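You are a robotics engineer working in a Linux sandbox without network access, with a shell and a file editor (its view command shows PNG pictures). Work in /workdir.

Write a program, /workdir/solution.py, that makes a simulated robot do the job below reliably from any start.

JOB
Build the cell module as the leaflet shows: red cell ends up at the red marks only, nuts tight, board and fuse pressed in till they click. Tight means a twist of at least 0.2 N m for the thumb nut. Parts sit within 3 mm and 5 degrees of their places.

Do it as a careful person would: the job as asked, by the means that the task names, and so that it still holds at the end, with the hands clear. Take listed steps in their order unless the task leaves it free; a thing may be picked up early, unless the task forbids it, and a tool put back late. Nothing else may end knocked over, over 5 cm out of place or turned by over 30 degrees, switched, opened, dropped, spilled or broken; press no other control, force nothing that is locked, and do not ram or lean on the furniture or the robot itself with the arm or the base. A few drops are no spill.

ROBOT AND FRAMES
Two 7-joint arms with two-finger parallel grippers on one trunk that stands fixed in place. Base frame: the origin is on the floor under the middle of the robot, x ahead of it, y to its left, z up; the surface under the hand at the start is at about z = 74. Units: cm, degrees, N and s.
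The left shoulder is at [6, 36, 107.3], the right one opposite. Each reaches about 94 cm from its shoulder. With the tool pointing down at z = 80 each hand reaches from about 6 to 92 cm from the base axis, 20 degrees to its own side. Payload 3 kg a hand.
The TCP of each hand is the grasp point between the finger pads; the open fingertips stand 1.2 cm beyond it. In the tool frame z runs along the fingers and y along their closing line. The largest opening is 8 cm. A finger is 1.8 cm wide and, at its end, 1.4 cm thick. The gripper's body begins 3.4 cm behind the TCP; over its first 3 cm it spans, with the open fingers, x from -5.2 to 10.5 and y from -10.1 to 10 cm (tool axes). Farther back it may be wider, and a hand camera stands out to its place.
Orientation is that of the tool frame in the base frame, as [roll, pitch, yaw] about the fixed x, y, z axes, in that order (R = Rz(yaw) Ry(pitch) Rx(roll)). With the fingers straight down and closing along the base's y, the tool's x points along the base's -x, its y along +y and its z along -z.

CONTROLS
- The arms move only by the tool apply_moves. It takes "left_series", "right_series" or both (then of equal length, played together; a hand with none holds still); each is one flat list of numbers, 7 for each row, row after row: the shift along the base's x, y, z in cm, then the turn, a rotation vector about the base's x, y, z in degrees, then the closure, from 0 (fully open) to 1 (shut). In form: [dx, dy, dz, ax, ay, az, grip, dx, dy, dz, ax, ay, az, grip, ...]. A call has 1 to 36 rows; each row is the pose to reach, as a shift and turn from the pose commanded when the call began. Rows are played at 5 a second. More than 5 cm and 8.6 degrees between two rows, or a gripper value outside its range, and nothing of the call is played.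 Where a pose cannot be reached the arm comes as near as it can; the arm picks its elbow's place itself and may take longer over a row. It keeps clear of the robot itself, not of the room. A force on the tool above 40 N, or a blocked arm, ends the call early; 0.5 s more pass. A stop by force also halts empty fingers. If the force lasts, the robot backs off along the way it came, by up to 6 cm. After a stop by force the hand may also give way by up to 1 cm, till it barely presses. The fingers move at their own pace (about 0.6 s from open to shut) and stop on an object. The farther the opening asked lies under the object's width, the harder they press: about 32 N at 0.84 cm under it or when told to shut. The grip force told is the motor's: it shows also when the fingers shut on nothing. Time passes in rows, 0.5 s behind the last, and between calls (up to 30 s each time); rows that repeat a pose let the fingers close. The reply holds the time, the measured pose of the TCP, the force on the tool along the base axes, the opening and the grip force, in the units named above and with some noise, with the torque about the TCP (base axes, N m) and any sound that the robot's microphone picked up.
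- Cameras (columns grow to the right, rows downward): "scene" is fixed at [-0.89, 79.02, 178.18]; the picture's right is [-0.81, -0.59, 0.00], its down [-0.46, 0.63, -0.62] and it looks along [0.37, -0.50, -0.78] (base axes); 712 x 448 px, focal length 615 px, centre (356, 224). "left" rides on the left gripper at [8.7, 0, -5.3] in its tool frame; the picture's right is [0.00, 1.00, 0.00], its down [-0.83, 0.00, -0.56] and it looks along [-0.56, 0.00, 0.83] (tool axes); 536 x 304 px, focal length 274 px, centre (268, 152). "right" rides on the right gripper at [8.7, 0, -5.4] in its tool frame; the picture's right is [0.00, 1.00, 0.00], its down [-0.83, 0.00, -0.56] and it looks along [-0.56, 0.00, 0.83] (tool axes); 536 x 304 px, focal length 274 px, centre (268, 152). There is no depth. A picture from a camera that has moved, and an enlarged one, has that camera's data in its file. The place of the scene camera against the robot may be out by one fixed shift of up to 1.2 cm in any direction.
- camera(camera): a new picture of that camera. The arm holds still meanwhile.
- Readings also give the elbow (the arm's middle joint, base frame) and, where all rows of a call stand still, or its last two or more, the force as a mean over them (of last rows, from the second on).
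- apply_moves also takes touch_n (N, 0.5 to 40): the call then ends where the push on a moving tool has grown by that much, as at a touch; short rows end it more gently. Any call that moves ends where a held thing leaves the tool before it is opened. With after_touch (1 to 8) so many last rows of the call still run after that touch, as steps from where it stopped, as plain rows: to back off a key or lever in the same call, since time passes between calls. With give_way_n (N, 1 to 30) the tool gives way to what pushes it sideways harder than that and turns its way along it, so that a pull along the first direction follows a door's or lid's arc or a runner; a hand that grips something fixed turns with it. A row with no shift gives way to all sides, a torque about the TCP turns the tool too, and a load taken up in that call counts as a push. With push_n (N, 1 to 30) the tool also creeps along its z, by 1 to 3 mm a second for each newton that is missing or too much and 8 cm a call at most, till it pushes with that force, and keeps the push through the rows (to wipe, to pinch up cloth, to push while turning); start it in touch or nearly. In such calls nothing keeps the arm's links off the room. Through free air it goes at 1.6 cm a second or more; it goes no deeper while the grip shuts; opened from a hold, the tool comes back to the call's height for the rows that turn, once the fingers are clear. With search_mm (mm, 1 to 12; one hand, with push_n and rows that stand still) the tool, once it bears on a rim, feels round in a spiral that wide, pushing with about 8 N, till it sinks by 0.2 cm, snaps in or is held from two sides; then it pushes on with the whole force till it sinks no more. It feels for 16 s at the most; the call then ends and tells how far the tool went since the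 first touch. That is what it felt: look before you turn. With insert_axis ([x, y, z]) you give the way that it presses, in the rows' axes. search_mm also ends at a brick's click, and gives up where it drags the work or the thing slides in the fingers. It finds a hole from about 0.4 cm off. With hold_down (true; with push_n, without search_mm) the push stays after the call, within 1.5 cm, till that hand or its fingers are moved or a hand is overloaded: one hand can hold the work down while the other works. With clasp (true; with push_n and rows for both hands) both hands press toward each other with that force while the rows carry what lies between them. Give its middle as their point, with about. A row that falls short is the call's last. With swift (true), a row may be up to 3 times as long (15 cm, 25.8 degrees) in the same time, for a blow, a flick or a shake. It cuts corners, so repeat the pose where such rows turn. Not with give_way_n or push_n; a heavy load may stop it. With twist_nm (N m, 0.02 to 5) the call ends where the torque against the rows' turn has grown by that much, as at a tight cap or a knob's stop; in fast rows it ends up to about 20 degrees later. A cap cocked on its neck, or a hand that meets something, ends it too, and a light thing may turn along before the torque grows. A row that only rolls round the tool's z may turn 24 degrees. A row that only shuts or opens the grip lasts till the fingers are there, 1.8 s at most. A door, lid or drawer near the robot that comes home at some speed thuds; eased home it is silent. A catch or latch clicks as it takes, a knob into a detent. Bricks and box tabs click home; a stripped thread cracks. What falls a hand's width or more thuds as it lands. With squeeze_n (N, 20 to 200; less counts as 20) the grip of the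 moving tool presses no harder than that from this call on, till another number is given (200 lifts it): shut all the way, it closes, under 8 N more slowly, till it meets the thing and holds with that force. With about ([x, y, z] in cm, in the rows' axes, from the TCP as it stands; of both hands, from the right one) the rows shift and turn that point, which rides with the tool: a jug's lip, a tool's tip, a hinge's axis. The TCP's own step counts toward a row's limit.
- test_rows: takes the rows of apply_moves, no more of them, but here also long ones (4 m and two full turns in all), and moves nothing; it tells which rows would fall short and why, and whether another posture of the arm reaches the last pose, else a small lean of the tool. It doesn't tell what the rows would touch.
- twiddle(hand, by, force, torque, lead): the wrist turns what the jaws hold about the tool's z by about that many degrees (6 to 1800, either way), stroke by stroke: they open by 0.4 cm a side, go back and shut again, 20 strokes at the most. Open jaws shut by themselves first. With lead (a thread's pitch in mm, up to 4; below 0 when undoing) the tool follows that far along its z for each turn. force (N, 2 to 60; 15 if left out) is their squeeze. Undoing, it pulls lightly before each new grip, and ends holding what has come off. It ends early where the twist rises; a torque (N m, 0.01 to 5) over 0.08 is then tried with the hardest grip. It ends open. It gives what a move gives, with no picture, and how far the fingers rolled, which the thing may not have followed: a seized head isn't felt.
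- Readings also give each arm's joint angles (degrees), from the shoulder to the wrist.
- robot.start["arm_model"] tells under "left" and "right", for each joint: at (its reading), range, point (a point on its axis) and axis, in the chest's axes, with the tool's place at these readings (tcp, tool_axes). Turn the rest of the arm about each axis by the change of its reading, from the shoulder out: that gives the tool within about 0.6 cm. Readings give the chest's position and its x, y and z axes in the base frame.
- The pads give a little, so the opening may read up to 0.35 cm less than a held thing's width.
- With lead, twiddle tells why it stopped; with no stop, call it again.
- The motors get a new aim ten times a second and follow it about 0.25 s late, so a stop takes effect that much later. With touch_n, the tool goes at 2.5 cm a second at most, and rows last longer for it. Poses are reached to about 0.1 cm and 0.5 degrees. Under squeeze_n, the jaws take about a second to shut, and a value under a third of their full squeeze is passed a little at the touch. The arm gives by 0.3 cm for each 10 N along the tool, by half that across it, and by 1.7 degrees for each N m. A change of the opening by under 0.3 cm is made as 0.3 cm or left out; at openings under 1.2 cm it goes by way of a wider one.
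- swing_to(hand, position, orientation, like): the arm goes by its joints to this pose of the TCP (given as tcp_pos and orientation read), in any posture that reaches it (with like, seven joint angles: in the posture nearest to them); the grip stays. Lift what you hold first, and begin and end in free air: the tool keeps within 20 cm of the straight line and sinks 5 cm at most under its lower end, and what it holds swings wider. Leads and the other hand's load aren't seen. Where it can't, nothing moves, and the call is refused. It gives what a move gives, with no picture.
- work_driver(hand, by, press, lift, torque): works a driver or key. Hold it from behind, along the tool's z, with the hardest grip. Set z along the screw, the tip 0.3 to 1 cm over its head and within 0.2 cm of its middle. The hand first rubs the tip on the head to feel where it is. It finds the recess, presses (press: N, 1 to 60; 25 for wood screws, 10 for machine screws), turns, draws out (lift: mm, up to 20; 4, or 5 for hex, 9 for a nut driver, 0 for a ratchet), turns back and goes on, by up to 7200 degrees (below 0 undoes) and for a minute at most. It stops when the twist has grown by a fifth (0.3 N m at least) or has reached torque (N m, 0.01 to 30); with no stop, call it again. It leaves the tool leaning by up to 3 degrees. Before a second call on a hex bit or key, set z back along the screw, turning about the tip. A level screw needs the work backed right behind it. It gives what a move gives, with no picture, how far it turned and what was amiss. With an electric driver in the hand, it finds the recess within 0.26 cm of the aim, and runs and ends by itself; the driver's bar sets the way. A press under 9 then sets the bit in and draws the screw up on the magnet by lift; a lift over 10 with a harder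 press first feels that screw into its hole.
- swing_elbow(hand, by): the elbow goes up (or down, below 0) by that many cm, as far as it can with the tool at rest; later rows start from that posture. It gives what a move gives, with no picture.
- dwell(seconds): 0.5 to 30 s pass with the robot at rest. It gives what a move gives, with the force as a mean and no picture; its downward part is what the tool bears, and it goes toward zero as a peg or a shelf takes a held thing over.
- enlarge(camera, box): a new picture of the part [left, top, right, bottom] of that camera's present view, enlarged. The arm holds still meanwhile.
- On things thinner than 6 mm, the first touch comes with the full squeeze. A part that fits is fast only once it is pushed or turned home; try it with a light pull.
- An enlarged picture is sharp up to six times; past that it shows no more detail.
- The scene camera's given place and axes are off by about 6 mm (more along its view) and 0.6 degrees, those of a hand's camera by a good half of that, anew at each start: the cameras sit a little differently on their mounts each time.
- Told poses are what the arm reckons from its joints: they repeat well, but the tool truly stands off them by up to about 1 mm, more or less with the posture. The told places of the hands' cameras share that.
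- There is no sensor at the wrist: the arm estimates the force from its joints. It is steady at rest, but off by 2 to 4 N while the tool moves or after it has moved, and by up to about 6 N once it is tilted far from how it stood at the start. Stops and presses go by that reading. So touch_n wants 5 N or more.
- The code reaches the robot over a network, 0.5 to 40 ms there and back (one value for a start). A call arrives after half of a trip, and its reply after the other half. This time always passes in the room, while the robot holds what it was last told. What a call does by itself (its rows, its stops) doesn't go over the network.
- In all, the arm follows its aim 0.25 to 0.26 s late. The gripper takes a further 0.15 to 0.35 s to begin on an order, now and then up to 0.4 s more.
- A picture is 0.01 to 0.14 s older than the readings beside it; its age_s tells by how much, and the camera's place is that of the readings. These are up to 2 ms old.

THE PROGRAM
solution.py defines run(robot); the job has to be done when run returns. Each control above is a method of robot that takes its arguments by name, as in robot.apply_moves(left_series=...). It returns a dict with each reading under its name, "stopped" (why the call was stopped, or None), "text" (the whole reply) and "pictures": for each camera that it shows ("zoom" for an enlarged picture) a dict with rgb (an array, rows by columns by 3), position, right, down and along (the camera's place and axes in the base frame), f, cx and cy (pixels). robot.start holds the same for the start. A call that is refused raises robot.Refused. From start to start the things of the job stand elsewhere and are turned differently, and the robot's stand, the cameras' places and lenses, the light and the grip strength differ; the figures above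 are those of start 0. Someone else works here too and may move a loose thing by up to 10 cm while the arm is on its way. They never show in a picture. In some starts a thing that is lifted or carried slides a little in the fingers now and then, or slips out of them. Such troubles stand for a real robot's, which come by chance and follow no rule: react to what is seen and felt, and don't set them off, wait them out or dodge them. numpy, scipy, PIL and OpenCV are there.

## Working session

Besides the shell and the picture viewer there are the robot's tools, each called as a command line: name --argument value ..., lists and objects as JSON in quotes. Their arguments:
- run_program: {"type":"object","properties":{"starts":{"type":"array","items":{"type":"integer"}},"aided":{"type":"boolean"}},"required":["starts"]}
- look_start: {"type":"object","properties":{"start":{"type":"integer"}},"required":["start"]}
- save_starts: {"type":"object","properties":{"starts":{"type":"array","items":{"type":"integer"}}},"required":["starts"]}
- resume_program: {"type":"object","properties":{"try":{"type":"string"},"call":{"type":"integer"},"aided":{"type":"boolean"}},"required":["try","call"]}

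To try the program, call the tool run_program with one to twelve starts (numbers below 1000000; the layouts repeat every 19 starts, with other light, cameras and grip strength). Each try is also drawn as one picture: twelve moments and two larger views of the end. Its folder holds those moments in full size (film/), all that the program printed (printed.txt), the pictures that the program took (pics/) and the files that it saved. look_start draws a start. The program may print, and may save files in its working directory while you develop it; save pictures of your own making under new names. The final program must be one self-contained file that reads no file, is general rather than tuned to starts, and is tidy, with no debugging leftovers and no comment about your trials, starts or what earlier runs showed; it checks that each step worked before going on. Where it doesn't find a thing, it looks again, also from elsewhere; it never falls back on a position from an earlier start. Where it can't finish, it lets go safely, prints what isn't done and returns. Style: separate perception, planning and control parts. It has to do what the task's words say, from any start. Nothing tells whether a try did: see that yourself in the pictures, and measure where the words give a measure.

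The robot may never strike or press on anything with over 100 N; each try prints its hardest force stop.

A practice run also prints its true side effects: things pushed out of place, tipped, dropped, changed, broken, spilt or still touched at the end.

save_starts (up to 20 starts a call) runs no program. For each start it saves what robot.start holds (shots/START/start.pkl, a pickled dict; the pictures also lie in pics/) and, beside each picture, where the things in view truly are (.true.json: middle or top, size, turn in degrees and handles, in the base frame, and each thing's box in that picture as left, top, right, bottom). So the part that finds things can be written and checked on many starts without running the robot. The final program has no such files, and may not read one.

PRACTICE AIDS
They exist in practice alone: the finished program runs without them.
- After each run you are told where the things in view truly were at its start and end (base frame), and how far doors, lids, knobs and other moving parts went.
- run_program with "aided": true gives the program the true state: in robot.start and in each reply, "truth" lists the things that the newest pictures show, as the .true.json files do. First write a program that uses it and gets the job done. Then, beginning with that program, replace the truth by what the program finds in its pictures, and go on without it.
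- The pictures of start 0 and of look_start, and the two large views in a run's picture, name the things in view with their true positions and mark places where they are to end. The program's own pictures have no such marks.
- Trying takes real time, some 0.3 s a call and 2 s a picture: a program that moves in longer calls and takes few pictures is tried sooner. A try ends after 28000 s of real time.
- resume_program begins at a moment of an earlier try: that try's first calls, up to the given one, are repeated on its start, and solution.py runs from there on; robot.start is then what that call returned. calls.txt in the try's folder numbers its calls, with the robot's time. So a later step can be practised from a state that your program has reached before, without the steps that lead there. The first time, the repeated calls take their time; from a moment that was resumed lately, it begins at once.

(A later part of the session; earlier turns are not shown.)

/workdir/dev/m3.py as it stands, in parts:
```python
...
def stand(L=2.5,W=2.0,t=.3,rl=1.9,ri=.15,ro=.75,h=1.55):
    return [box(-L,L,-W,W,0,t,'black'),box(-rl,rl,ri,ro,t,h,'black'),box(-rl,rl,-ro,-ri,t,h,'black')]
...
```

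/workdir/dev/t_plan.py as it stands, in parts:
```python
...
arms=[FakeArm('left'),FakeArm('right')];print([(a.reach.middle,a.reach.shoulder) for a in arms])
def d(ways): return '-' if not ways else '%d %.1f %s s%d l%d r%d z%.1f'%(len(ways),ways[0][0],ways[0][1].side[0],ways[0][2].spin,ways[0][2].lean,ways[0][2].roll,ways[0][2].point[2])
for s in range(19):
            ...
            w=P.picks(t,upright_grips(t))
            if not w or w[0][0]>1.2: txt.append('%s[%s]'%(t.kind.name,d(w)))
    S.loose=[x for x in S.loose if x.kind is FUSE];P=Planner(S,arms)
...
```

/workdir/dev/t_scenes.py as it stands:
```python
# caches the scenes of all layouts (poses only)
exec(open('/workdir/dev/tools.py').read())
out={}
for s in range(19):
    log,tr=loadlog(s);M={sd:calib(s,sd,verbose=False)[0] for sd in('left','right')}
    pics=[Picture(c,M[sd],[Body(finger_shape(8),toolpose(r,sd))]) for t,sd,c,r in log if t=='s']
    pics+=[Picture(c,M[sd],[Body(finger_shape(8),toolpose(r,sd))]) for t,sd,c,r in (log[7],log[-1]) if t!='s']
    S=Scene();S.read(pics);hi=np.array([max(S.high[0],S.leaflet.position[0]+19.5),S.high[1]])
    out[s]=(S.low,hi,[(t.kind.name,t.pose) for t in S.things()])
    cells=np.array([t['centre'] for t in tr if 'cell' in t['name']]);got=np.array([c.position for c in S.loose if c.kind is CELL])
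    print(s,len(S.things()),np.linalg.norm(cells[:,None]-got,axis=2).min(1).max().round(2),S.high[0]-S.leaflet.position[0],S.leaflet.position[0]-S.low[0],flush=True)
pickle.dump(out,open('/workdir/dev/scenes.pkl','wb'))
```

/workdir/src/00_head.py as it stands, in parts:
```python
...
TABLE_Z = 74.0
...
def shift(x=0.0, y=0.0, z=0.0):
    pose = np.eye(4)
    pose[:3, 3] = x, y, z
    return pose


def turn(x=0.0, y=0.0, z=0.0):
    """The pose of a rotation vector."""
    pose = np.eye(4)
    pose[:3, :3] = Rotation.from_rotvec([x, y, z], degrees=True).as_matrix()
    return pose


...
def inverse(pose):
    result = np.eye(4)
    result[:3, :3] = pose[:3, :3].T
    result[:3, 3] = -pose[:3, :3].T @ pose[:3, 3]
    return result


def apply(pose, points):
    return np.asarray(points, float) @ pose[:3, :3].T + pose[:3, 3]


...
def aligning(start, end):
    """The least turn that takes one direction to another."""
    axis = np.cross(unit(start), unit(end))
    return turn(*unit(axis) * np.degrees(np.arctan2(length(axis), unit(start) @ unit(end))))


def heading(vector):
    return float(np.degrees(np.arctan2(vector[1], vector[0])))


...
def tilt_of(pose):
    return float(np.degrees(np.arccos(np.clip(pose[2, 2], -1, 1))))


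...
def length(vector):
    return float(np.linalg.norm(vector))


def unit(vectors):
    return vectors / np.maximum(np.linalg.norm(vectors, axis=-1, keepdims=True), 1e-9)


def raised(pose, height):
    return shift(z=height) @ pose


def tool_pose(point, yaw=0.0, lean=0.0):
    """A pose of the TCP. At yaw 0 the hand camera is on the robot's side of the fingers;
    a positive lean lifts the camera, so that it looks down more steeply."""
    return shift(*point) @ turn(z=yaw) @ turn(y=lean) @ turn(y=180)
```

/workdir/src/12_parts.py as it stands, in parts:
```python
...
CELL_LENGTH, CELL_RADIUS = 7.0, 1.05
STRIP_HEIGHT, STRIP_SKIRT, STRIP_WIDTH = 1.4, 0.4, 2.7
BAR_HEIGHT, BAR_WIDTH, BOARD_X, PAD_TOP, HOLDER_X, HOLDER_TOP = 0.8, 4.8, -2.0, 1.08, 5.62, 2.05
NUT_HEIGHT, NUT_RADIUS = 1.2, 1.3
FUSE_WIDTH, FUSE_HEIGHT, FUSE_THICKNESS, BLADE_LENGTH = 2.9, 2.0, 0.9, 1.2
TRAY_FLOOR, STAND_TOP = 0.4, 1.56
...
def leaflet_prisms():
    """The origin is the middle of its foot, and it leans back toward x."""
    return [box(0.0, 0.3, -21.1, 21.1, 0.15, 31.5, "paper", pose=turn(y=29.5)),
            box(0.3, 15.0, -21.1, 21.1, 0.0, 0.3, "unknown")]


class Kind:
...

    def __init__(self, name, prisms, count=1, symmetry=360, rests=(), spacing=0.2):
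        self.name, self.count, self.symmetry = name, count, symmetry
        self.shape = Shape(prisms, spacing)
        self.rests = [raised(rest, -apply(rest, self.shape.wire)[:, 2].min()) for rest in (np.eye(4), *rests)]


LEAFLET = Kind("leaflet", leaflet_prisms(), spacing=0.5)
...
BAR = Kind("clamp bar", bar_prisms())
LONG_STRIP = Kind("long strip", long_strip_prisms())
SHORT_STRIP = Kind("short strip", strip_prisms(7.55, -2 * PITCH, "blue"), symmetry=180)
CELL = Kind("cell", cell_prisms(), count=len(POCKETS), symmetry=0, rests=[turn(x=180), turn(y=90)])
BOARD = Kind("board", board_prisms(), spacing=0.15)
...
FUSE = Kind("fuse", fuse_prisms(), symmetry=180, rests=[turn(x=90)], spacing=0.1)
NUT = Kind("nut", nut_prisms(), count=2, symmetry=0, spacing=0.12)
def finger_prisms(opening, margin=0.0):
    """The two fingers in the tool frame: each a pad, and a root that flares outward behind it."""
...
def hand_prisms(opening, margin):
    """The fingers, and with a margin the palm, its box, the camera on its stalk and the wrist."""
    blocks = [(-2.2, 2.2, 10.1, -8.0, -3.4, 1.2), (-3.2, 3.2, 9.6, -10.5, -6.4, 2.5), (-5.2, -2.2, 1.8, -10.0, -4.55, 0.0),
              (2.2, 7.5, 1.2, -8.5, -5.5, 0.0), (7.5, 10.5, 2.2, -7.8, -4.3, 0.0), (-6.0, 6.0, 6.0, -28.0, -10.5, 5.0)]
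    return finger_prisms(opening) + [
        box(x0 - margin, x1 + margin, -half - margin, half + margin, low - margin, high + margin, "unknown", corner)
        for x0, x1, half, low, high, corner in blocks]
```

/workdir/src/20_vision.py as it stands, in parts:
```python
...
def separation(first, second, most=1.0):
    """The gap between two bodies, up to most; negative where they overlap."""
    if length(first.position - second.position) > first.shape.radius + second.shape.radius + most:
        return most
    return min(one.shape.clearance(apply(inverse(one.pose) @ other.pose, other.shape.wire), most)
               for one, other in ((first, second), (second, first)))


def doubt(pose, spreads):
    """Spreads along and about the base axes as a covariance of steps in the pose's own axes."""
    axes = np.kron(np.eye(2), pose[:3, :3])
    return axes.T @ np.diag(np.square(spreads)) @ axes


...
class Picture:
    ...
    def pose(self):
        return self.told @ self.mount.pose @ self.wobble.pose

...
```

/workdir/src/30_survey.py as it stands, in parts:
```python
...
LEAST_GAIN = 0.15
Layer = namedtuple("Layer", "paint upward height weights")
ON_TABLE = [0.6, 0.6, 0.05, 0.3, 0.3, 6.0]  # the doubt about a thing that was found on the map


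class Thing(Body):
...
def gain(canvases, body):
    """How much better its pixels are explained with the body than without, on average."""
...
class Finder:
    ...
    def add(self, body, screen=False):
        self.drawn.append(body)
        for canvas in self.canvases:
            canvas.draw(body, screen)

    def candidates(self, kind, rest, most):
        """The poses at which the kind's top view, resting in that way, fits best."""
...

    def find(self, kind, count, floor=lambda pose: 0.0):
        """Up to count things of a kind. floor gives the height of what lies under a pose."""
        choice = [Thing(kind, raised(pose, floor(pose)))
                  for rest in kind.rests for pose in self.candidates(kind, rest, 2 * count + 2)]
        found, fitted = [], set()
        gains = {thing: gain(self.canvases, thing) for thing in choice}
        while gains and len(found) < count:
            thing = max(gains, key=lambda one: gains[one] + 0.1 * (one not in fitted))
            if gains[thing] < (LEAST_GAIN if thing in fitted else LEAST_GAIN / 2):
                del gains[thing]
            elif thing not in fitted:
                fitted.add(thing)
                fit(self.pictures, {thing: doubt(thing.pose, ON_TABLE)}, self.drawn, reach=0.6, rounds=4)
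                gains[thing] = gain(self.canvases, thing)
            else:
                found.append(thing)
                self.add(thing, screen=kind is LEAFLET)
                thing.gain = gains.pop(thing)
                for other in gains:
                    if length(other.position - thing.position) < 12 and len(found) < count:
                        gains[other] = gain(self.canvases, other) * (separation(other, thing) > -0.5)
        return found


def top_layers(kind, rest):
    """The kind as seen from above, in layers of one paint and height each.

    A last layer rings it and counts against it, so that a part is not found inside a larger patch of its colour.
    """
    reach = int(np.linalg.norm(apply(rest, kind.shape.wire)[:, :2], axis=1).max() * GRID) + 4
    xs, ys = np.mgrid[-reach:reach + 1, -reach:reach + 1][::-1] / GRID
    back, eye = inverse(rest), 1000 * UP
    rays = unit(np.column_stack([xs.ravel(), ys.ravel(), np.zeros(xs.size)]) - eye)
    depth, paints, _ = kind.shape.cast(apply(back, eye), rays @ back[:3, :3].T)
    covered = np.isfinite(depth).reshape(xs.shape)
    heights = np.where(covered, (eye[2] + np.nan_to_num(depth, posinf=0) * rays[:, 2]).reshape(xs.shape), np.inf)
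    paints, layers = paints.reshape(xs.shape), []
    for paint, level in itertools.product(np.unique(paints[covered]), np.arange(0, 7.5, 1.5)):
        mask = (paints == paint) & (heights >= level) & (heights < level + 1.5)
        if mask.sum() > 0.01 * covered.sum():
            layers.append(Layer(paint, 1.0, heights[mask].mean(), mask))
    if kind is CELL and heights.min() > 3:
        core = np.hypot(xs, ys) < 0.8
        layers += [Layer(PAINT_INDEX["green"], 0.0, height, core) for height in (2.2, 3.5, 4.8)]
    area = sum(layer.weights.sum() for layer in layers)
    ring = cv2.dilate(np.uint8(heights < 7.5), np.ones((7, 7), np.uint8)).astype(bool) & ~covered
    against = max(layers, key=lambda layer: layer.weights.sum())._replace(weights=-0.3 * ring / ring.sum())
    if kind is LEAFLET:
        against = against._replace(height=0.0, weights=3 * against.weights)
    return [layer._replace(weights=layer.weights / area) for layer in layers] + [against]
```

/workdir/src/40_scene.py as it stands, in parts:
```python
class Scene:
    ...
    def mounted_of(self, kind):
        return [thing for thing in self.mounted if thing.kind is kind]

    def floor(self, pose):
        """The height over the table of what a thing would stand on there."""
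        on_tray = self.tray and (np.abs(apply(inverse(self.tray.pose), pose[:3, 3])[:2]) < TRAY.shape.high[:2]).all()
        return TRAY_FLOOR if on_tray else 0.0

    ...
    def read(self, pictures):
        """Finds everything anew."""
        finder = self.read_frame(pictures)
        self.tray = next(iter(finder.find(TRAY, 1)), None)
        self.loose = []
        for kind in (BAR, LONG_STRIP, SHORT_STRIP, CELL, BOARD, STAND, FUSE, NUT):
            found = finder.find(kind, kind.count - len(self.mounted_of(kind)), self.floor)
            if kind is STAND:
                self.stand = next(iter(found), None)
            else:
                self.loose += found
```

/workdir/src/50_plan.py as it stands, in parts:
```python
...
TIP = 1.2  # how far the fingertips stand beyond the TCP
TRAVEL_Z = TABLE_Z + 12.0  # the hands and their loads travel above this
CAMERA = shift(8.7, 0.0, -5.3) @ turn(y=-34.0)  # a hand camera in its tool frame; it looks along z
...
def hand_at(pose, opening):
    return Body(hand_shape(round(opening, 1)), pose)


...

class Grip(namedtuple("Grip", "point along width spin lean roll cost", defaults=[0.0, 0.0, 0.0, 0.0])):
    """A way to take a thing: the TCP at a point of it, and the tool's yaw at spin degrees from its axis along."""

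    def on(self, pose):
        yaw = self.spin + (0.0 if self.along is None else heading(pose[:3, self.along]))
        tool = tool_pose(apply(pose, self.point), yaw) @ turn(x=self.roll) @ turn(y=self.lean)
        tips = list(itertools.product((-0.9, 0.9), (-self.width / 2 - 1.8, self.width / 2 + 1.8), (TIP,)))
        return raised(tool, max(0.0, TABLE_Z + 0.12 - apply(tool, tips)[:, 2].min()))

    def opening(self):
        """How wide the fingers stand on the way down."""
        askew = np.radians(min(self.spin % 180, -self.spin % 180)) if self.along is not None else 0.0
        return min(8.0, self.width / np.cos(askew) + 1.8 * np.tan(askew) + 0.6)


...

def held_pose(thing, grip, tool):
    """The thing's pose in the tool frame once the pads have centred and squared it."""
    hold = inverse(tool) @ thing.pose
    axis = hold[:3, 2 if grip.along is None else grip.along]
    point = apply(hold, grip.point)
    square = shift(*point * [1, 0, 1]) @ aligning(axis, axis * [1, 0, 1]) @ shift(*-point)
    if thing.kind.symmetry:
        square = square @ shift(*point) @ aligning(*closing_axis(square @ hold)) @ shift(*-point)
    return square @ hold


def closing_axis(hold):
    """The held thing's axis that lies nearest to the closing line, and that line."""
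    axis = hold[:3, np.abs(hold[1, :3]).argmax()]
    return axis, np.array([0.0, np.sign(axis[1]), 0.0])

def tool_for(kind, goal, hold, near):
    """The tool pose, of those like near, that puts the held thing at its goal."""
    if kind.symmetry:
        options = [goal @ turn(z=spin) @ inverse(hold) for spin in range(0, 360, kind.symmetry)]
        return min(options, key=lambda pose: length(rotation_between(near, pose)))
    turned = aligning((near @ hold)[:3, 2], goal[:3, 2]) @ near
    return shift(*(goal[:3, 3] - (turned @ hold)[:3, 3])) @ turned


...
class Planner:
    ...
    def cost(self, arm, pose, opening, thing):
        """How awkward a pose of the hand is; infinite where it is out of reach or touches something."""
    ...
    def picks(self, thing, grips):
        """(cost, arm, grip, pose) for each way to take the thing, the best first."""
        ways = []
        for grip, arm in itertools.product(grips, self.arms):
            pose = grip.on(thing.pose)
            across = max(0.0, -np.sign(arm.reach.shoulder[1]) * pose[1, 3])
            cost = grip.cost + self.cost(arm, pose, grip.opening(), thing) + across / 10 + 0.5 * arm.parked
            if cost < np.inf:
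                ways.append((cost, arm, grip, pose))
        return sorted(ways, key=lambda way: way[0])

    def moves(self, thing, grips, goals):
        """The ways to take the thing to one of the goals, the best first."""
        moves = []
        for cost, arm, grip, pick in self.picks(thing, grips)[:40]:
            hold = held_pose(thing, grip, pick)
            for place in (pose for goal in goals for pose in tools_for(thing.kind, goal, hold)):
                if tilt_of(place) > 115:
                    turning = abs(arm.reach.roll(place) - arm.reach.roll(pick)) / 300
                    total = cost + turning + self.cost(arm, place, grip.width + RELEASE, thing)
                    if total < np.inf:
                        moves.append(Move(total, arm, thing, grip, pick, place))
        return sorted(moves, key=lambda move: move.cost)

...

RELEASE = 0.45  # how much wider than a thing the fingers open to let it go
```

View /workdir/v/a.png

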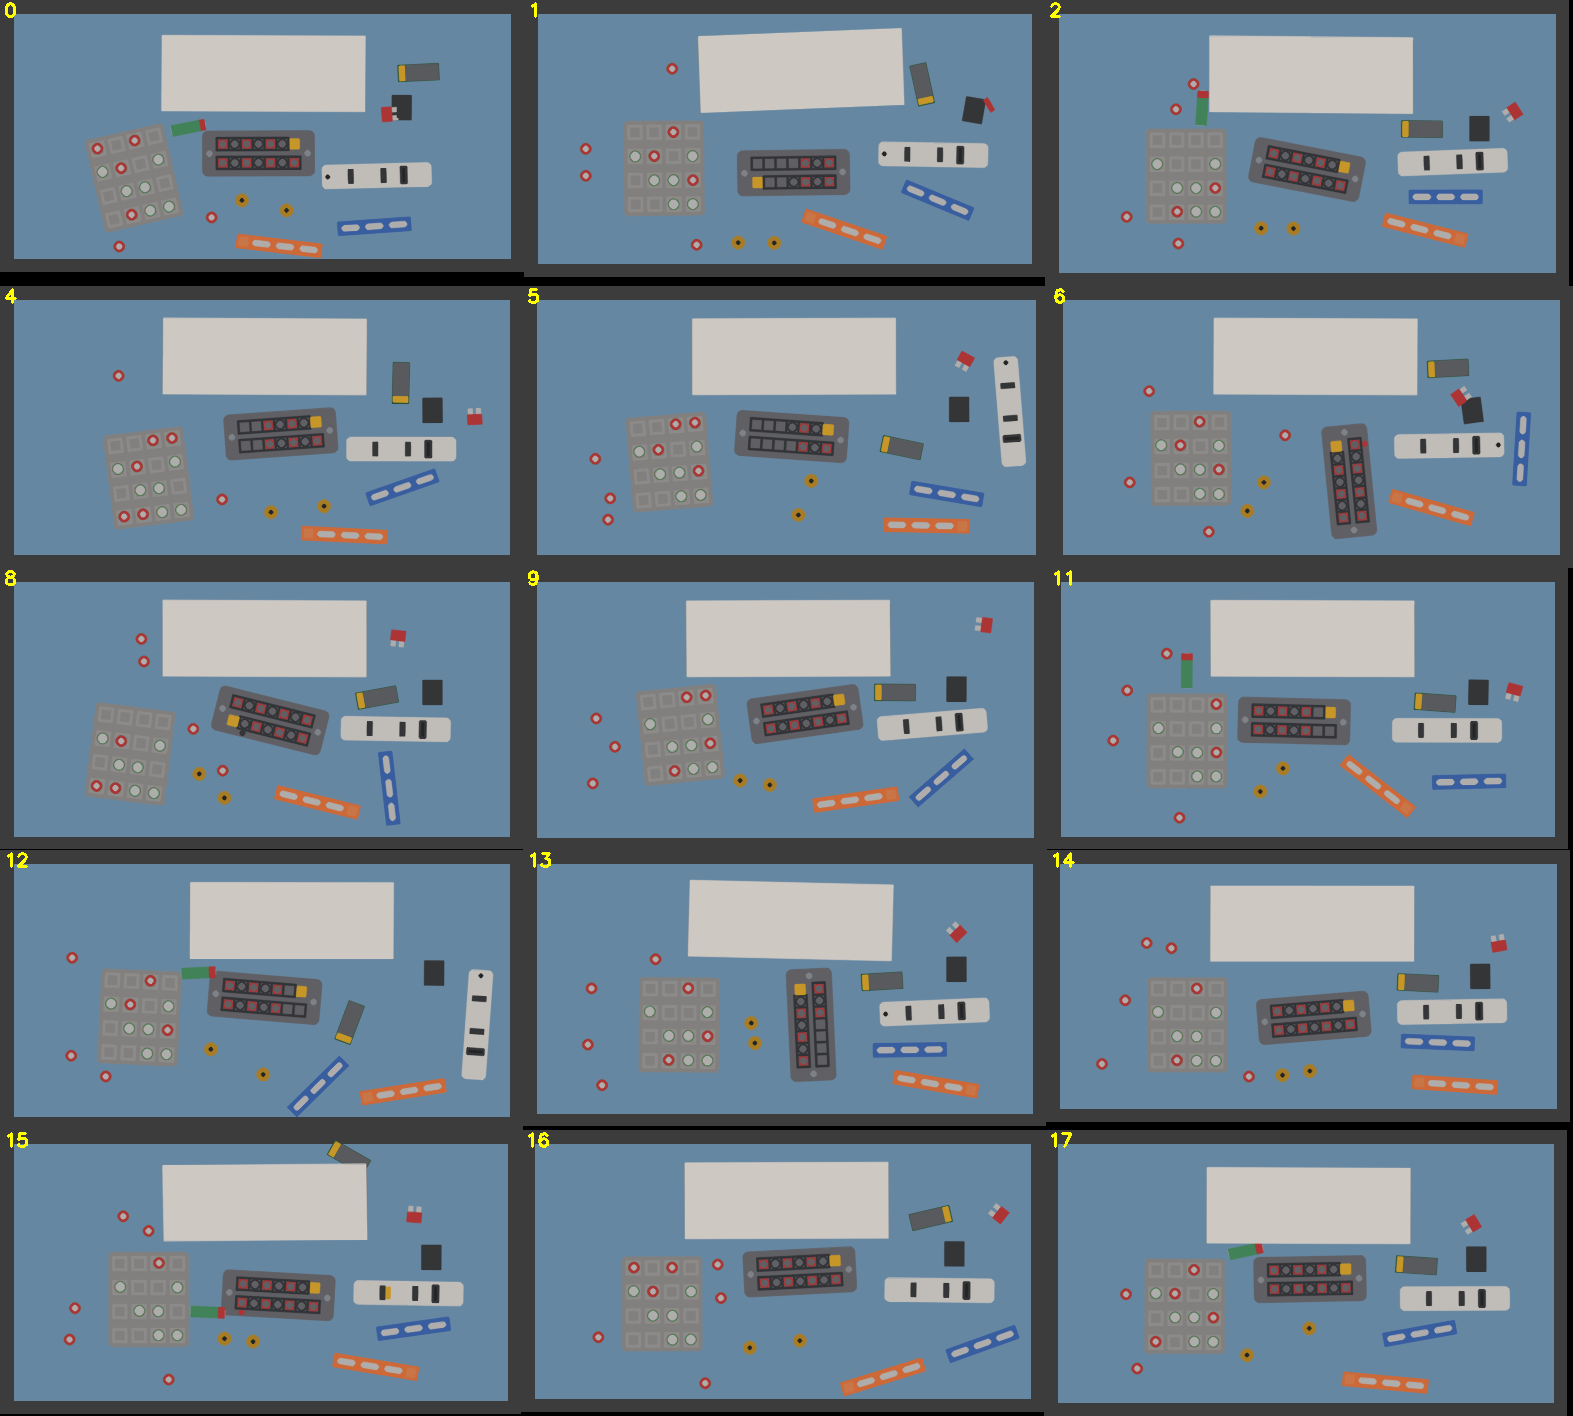

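```bash
cd /workdir
python3 - <<'E'
p='/workdir/src/12_parts.py';s=open(p).read()
s=s.replace('''            box(0.3, 15.0, -21.1, 21.1, 0.0, 0.3, "unknown")]''','''            Prism(np.array([(0.3, 0.0), (16.0, 0.0), (16.0, 27.4)]), -21.0, 21.0, "unknown", turn(x=90))]''')
s=s.replace('''"""The origin is the middle of its foot, and it leans back toward x."""''','''"""The origin is the middle of its foot. It leans back toward x, and the space under it counts as filled."""''')
s=s.replace('''(2.2, 7.5, 1.2, -8.5, -5.5, 0.0), (7.5, 10.5, 2.2, -7.8, -4.3, 0.0), (-6.0''','''(2.2, 7.5, 1.2, -8.5, -5.8, 0.0), (-6.0''')
s=s.replace('''    return finger_prisms(opening) + [
''','''    camera = np.array([(9.55, -4.7), (7.5, -6.0), (7.5, -7.8), (10.5, -7.8), (10.5, -6.2)]) + margin * np.array([0.5, 1.0])
    return finger_prisms(opening) + [Prism(camera, -2.2 - margin, 2.2 + margin, "unknown", turn(x=90))] + [
''')
s=s.replace('''    def __init__(self, name, prisms, count=1, symmetry=360, rests=(), spacing=0.2):''','''    def __init__(self, name, prisms, count=1, symmetry=360, rests=(np.eye(4),), spacing=0.2):''')
s=s.replace('for rest in (np.eye(4), *rests)]','for rest in rests]').replace('rests=[turn(x=180), turn(y=90)]','rests=[np.eye(4), turn(x=180), turn(y=90)]')
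open(p,'w').write(s)

p='/workdir/src/30_survey.py';s=open(p).read()
a=s.index('    def find(self');b=s.index('def top_layers')
s=s[:a]+'''    def find(self, kind, count, floor=lambda pose: 0.0, guesses=()):
        """Up to count things of a kind. floor gives the height of what lies under a pose."""
        poses = [raised(pose, floor(pose)) for rest in kind.rests for pose in self.candidates(kind, rest, 2 * count + 3)]
        gains = {thing: gain(self.canvases, thing) for thing in (Thing(kind, pose) for pose in [*poses, *guesses])}
        found, fitted = [], set()
        while gains and len(found) < count:
            thing = max(gains, key=lambda one: gains[one] + 0.1 * (one not in fitted))
            if gains[thing] < (LEAST_GAIN if thing in fitted else LEAST_GAIN / 2):
                del gains[thing]
            elif thing not in fitted:
                fitted.add(thing)
                reach, rounds = (1.5, 8) if kind is LEAFLET else (0.6, 4)
                thing.agreement = fit(self.pictures, {thing: resting_doubt(thing, reach)}, self.drawn, reach, rounds)
                gains[thing] = gain(self.canvases, thing) * (thing.agreement > 0.25 and self.has_room(thing))
            else:
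                found.append(thing)
                self.add(thing, screen=kind is LEAFLET)
                thing.gain = gains.pop(thing)
                for other in gains:
                    if length(other.position - thing.position) < 12 and len(found) < count and gains[other]:
                        gains[other] = gain(self.canvases, other) * (separation(other, thing) > -0.5)
        return found

    def has_room(self, thing):
        return all(separation(thing, other) > -1.0 for other in self.drawn)


def is_lying(thing):
    return 45 < tilt_of(thing.pose) < 135


def resting_doubt(thing, reach):
    """The doubt about a thing at rest; one that has fallen over may be propped on something."""
    height, tilt = (0.25, 5.0) if is_lying(thing) else (0.06, 0.3)
    return doubt(thing.pose, [reach, reach, height, tilt, tilt, 6.0])


'''+s[b:]
s=s.replace('''ON_TABLE = [0.6, 0.6, 0.05, 0.3, 0.3, 6.0]  # the doubt about a thing that was found on the map
''','')
s=s.replace('''    for paint, level in itertools.product(np.unique(paints[covered]), np.arange(0, 7.5, 1.5)):''','''    ceiling = 7.5 if kind is LEAFLET else 13.5
    for paint, level in itertools.product(np.unique(paints[covered]), np.arange(0, ceiling, 1.5)):''').replace('np.uint8(heights < 7.5)','np.uint8(heights < ceiling)')
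open(p,'w').write(s)

p='/workdir/src/40_scene.py';s=open(p).read()
s=s.replace('''            found = finder.find(kind, kind.count - len(self.mounted_of(kind)), self.floor)
''','''            guesses = [self.stand.pose @ shift(z=STAND_TOP)] if kind is FUSE and self.stand else []
            missing = kind.count - len(self.mounted_of(kind))
            found = finder.find(kind, missing, self.floor, guesses) if missing else []
''')
open(p,'w').write(s)

p='/workdir/src/50_plan.py';s=open(p).read()
a=s.index('class Grip(');b=s.index('def held_pose')
s=s[:a]+'''def off_table(tool, width):
    """The tool pose, lifted as far as the fingertips need to clear the table."""
    tips = list(itertools.product((-0.9, 0.9), (-width / 2 - 1.7, width / 2 + 1.7), (TIP,)))
    return raised(tool, max(0.0, TABLE_Z + 0.12 - apply(tool, tips)[:, 2].min()))


class Grip(namedtuple("Grip", "point along width spin lean askew roll aside cost", defaults=[0.0] * 6)):
    """A way to take a thing. The TCP goes to a point of it, and the tool's yaw stands spin degrees from its
    axis number along. Gripped askew, the thing turns to the pads; aside moves the TCP along the tool's x and up."""

    def on(self, pose):
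        yaw = self.spin + self.askew + (0.0 if self.along is None else heading(pose[:3, self.along]))
        tool = tool_pose(apply(pose, self.point), yaw) @ shift(self.aside, 0.0, -1.6 * abs(self.aside))
        return off_table(tool @ turn(x=self.roll) @ turn(y=self.lean), self.width)

    def opening(self):
        """How wide the fingers stand on the way down."""
        askew = np.radians(abs(self.askew))
        return min(8.0, self.width / np.cos(askew) + 1.8 * np.tan(askew) + 0.7)


WIDTHS = {CELL: 2 * CELL_RADIUS, NUT: 2 * NUT_RADIUS, BAR: BAR_WIDTH, BOARD: 3.3,
          SHORT_STRIP: STRIP_WIDTH, LONG_STRIP: STRIP_WIDTH, FUSE: FUSE_WIDTH}


def upright_grips(thing):
    """Grips from above on a thing that stands as it will be mounted."""
    kind = thing.kind
    if not kind.symmetry:
        height = np.sign(thing.pose[2, 2]) * (CELL_LENGTH / 2 - 0.15) if kind is CELL else TIP + 0.25
        return [Grip((0, 0, height), None, WIDTHS[kind], spin) for spin in range(-180, 180, 15)]
    if kind is FUSE:
        return [Grip((0, 0, FUSE_HEIGHT - 0.3), 0, FUSE_THICKNESS, spin) for spin in (0, 180)]
    places, height = {BAR: ((0, 2, -2), 0.13), BOARD: ((0, 1, -1), 0.13),
                      SHORT_STRIP: ((0, 2, -2), 0.6), LONG_STRIP: ((0, 2, -2, 7.7), 0.6)}[kind]
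    return [Grip((x, 0, TIP + height), 0, WIDTHS[kind], spin, cost=abs(x) / 4) for x in places for spin in (0, 180)]


def righting_grips(thing, end):
    """Slanted grips on a lying cell or fuse, after which it can be turned with that end (1 or -1) up."""
    places, slants = ((2.4, 1.2), [(0, 48), (180, -30)]) if thing.kind is CELL else ((1.5,), [(180, -30)])
    return [Grip((0, 0, end * z), 2, WIDTHS[thing.kind], spin + (180 if end < 0 else 0), lean, cost=number / 2)
            for number, z in enumerate(places) for spin, lean in slants]


def shifting_grips(thing):
    """All grips that can take a thing out of a tight spot and put it down elsewhere as it lies."""
    kind, width = thing.kind, WIDTHS[thing.kind]
    if not is_lying(thing) and (kind is FUSE or not kind.symmetry):
        return [grip._replace(lean=lean, cost=abs(lean) / 20) for grip in upright_grips(thing) for lean in (0, 25, -20)]
    if kind is CELL:
        along, points = 2, [(0, 0, z) for z in (0, 1.3, -1.3, 2.6, -2.6)]
    elif kind is FUSE:
        along, points = 2, [(0, 0, FUSE_HEIGHT / 2)]
    else:
        reach = min(kind.shape.high[0] - 1.0, 7.0)
        along, points = 0, [(x, 0, TIP) for x in np.linspace(-reach, reach, 5)]
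    askews = (0, 12, -12) if kind is FUSE else (0, 15, -15, 30, -30, 42, -42)
    grips = [Grip(point, along, width, spin, lean, askew, roll)
             for point, spin, lean, askew, roll in itertools.product(
                 points, (0, 180), (0, 22, -22, 45), askews, (0, 12, -12) if kind is CELL else (0,))]
    if kind is CELL:
        grips += [Grip((0, 0, 0), 2, CELL_LENGTH, spin, lean, askew, 0, aside)
                  for spin, lean, askew, aside in itertools.product(
                      (90, -90), (0, 12, -12, 24, -24), (0, 8, -8), (0, 0.3, -0.3, 0.6, -0.6))]
    return [grip._replace(cost=length(np.multiply(grip.point, [1, 0, kind is CELL])) / 3 + abs(grip.askew) / 12 + abs(grip.lean) / 25
                          + abs(grip.roll) / 8 + 2 * abs(grip.aside) + 0.5 * (grip.spin % 180 != 0)) for grip in grips]


'''+s[b:]
a=s.index('def held_pose');b=s.index('def tool_for')
s=s[:a]+'''def held_pose(thing, grip, tool):
    """The thing's pose in the tool frame once the pads have centred and squared it."""
    hold = inverse(tool) @ thing.pose
    point = apply(hold, grip.point)
    if thing.kind.symmetry:
        axis = hold[:3, int(grip.along == 0)]
        square = aligning(axis, [0.0, np.sign(axis[1]), 0.0])
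    else:
        axis = hold[:3, 2]
        square = aligning(axis, axis * ([0, 1, 0] if grip.along == 2 and grip.spin % 180 else [1, 0, 1]))
    return shift(*point * [1, 0, 1]) @ square @ shift(*-point) @ hold


'''+s[b:]
s=s.replace('''            cost = grip.cost + self.cost(arm, pose, grip.opening(), thing) + across / 10 + 0.5 * arm.parked
            if cost < np.inf:''','''            cost = grip.cost + self.cost(arm, pose, grip.opening(), thing) + across / 10 + 0.5 * arm.parked
            if cost < np.inf and separation(hand_at(pose, grip.opening()), thing) > 0:''')
s=s.replace('''                if tilt_of(place) > 115:
''','''                lifted = off_table(place, grip.width)
                if tilt_of(place) > 115 and lifted[2, 3] - place[2, 3] < 0.35:
                    place = lifted
''')
s=s.replace('''

RELEASE = 0.45  # how much wider than a thing the fingers open to let it go
''','').replace('''TRAVEL_Z =''','''RELEASE = 0.45  # how much wider than a thing the fingers open to let it go
TRAVEL_Z =''')
open(p,'w').write(s)
p='/workdir/src/00_head.py';s=open(p).read()
s=s.replace('''def unit(vectors):
    return vectors /''','''def unit(vectors):
    return np.asarray(vectors) /''')
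open(p,'w').write(s)
E
sed -i 's/print(s,len(S.things()),/print(s,len(S.things()),"ag",sorted((round(float(t.agreement),2),t.kind.name) for t in S.things() if hasattr(t,"agreement"))[:3],"leaf",round(yaw_of(S.leaflet.pose),1),/; s/,S.high\[0\]-S.leaflet.position\[0\],S.leaflet.position\[0\]-S.low\[0\]//' dev/t_scenes.py
python3 dev/t_scenes.py; sed -i "s/s%d l%d r%d z%.1f'%/s%d l%d r%d a%d %s'%/; s/ways\[0\]\[2\].point\[2\])/ways[0][2].askew,np.round(ways[0][2].point,1).tolist())/; s/if not w or w\[0\]\[0\]>1.2: txt.append('%s\[%s\]'%(t.kind.name,d(w)))/if not w: txt.append('%s S[%s]'%(t.kind.name,d(P.picks(t,shifting_grips(t)))))/" dev/t_plan.py; python3 dev/t_plan.py
```

```text
0 24 ag [(0.39, 'short strip'), (0.42, 'nut'), (0.56, 'board')] leaf -0.3 0.24
1 24 ag [(0.51, 'tray'), (0.54, 'nut'), (0.57, 'cell')] leaf 2.3 0.2
2 24 ag [(0.6, 'cell'), (0.6, 'cell'), (0.61, 'cell')] leaf -0.5 0.27
3 24 ag [(0.56, 'cell'), (0.56, 'tray'), (0.57, 'cell')] leaf 0.7 0.28
4 24 ag [(0.58, 'nut'), (0.58, 'nut'), (0.6, 'cell')] leaf -0.3 0.28
5 24 ag [(0.52, 'nut'), (0.59, 'nut'), (0.64, 'tray')] leaf -0.0 0.3
6 24 ag [(0.6, 'cell'), (0.61, 'cell'), (0.62, 'cell')] leaf -0.3 0.26
7 24 ag [(0.55, 'cell'), (0.56, 'cell'), (0.63, 'cell')] leaf -0.0 7.98
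8 24 ag [(0.56, 'cell'), (0.61, 'nut'), (0.62, 'nut')] leaf -0.3 0.25
9 24 ag [(0.55, 'nut'), (0.57, 'nut'), (0.59, 'cell')] leaf 0.5 0.26
10 24 ag [(0.63, 'cell'), (0.63, 'nut'), (0.65, 'cell')] leaf -0.1 0.28
11 24 ag [(0.55, 'nut'), (0.61, 'cell'), (0.61, 'nut')] leaf -0.2 0.26
12 23 ag [(0.59, 'nut'), (0.62, 'cell'), (0.63, 'cell')] leaf -0.0 0.26
13 24 ag [(0.63, 'cell'), (0.64, 'nut'), (0.64, 'short strip')] leaf -1.3 0.2
14 24 ag [(0.62, 'nut'), (0.64, 'short strip'), (0.66, 'tray')] leaf -0.0 0.28
15 24 ag [(0.45, 'cell'), (0.6, 'cell'), (0.6, 'nut')] leaf 0.5 0.2
16 24 ag [(0.46, 'nut'), (0.51, 'nut'), (0.59, 'cell')] leaf 0.2 0.2
17 24 ag [(0.52, 'nut'), (0.54, 'short strip'), (0.6, 'leaflet')] leaf -0.8 0.32
18 23 ag [(0.58, 'cell'), (0.63, 'cell'), (0.63, 'nut')] leaf 0.4 9.92
[(np.float64(45.0), array([  6.01,  36.  , 107.29])), (np.float64(45.0), array([  6.01, -36.  , 107.29]))]
0 1s LY R[-] S[12 2.8 l s90 l0 r0 a-8 [0, 0, 0]] late R[-] S[17 2.0 l s90 l0 r0 a0 [0, 0, 0]] FU R[-] S[11 0.4 r s0 l0 r0 a0 [0.0, 0.0, 1.0]] M0
1 0s board S[22 2.2 r s0 l-22 r0 a0 [-3.2, 0.0, 1.2]] FU R[-] S[18 0.1 r s0 l0 r0 a0 [0.0, 0.0, 1.0]] M0
2 2s LY R[-] S[3 5.0 l s180 l22 r0 a15 [0.0, 0.0, -2.6]] late R[-] S[54 2.0 l s0 l-22 r0 a0 [0.0, 0.0, -2.6]] board S[60 1.0 r s180 l-22 r0 a0 [0.0, 0.0, 1.2]] FU R[-] S[16 0.1 r s0 l0 r0 a0 [0.0, 0.0, 1.0]] M0
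3 2s LY R[-] S[47 2.2 r s180 l0 r0 a0 [0.0, 0.0, -2.6]] late R[-] S[119 0.9 l s0 l0 r0 a0 [0.0, 0.0, -2.6]] FU R[-] S[16 0.0 r s0 l0 r0 a0 [0.0, 0.0, 1.0]] M0
4 0s board S[47 1.3 r s0 l0 r0 a0 [-3.2, 0.0, 1.2]] FU R[-] S[12 1.0 r s180 l0 r0 a0 [0.0, 0.0, 1.0]] M0
5 0s clamp bar S[8 5.4 r s180 l22 r0 a30 [-3.5, 0.0, 1.2]] FU R[-] S[15 0.7 r s0 l0 r0 a0 [0.0, 0.0, 1.0]] M0
6 0s FU R[-] S[-] M0
7 1s LY R[-] S[-] late R[-] S[-] board S[58 0.9 r s180 l-22 r0 a0 [0.0, 0.0, 1.2]] FU R[1 0.1 r s180 l-30 r0 a0 [0.0, 0.0, 1.5]] S[5 1.2 r s180 l-22 r0 a0 [0.0, 0.0, 1.0]] M1
8 0s board S[41 1.1 r s180 l0 r0 a0 [3.2, 0.0, 1.2]] FU R[-] S[-] M0
9 0s board S[52 1.1 r s180 l0 r0 a0 [3.2, 0.0, 1.2]] FU R[-] S[-] M0
10 0s board S[62 1.1 r s180 l0 r0 a0 [3.2, 0.0, 1.2]] FU R[-] S[8 0.6 r s180 l0 r0 a0 [0.0, 0.0, 1.0]] M0
11 2s LY R[-] S[17 1.5 l s0 l0 r0 a0 [0.0, 0.0, -1.3]] late R[-] S[129 0.9 l s0 l0 r0 a0 [0.0, 0.0, -2.6]] clamp bar S[67 1.2 r s180 l0 r0 a0 [3.5, 0.0, 1.2]] board S[2 3.2 r s180 l-22 r0 a0 [-3.2, 0.0, 1.2]] FU R[1 1.5 r s180 l-30 r0 a0 [0.0, 0.0, 1.5]] S[20 0.0 r s0 l0 r0 a0 [0.0, 0.0, 1.0]] M1
12 2s LY R[-] S[5 4.8 l s180 l0 r12 a15 [0.0, 0.0, -2.6]] late R[-] S[25 3.3 l s180 l22 r0 a15 [0.0, 0.0, -2.6]] clamp bar S[59 2.5 r s180 l0 r0 a-30 [0.0, 0.0, 1.2]] board S[105 1.1 r s0 l0 r0 a0 [-3.2, 0.0, 1.2]]
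13 0s board S[32 3.0 r s0 l45 r0 a0 [3.2, 0.0, 1.2]] FU R[1 0.0 r s180 l-30 r0 a0 [0.0, 0.0, 1.5]] S[12 0.0 r s180 l0 r0 a0 [0.0, 0.0, 1.0]] M1
14 0s board S[24 2.1 r s180 l-22 r0 a0 [0.0, 0.0, 1.2]] FU R[1 0.1 r s180 l-30 r0 a0 [0.0, 0.0, 1.5]] S[16 0.0 r s180 l0 r0 a0 [0.0, 0.0, 1.0]] M1
15 3s LY R[-] S[26 0.6 l s180 l0 r0 a0 [0.0, 0.0, -1.3]] late R[-] S[104 0.7 l s0 l0 r0 a0 [0.0, 0.0, -1.3]] FU R[-] S[-] M0
16 0s FU R[-] S[3 2.1 r s180 l0 r0 a-12 [0.0, 0.0, 1.0]] M0
17 1s LY R[-] S[2 4.4 l s90 l-12 r0 a-8 [0, 0, 0]] late R[-] S[2 3.4 l s90 l0 r0 a-8 [0, 0, 0]] board S[85 0.9 r s180 l-22 r0 a0 [0.0, 0.0, 1.2]] FU R[1 0.2 r s180 l-30 r0 a0 [0.0, 0.0, 1.5]] S[21 0.1 r s180 l0 r0 a0 [0.0, 0.0, 1.0]] M1
18 3s LY R[-] S[4 1.9 l s180 l0 r0 a0 [0.0, 0.0, -1.3]] late R[-] S[69 1.1 l s0 l0 r0 a0 [0.0, 0.0, -2.6]] FU R[1 0.8 r s180 l-30 r0 a0 [0.0, 0.0, 1.5]] S[15 0.0 r s180 l0 r0 a0 [0.0, 0.0, 1.0]] M1
```

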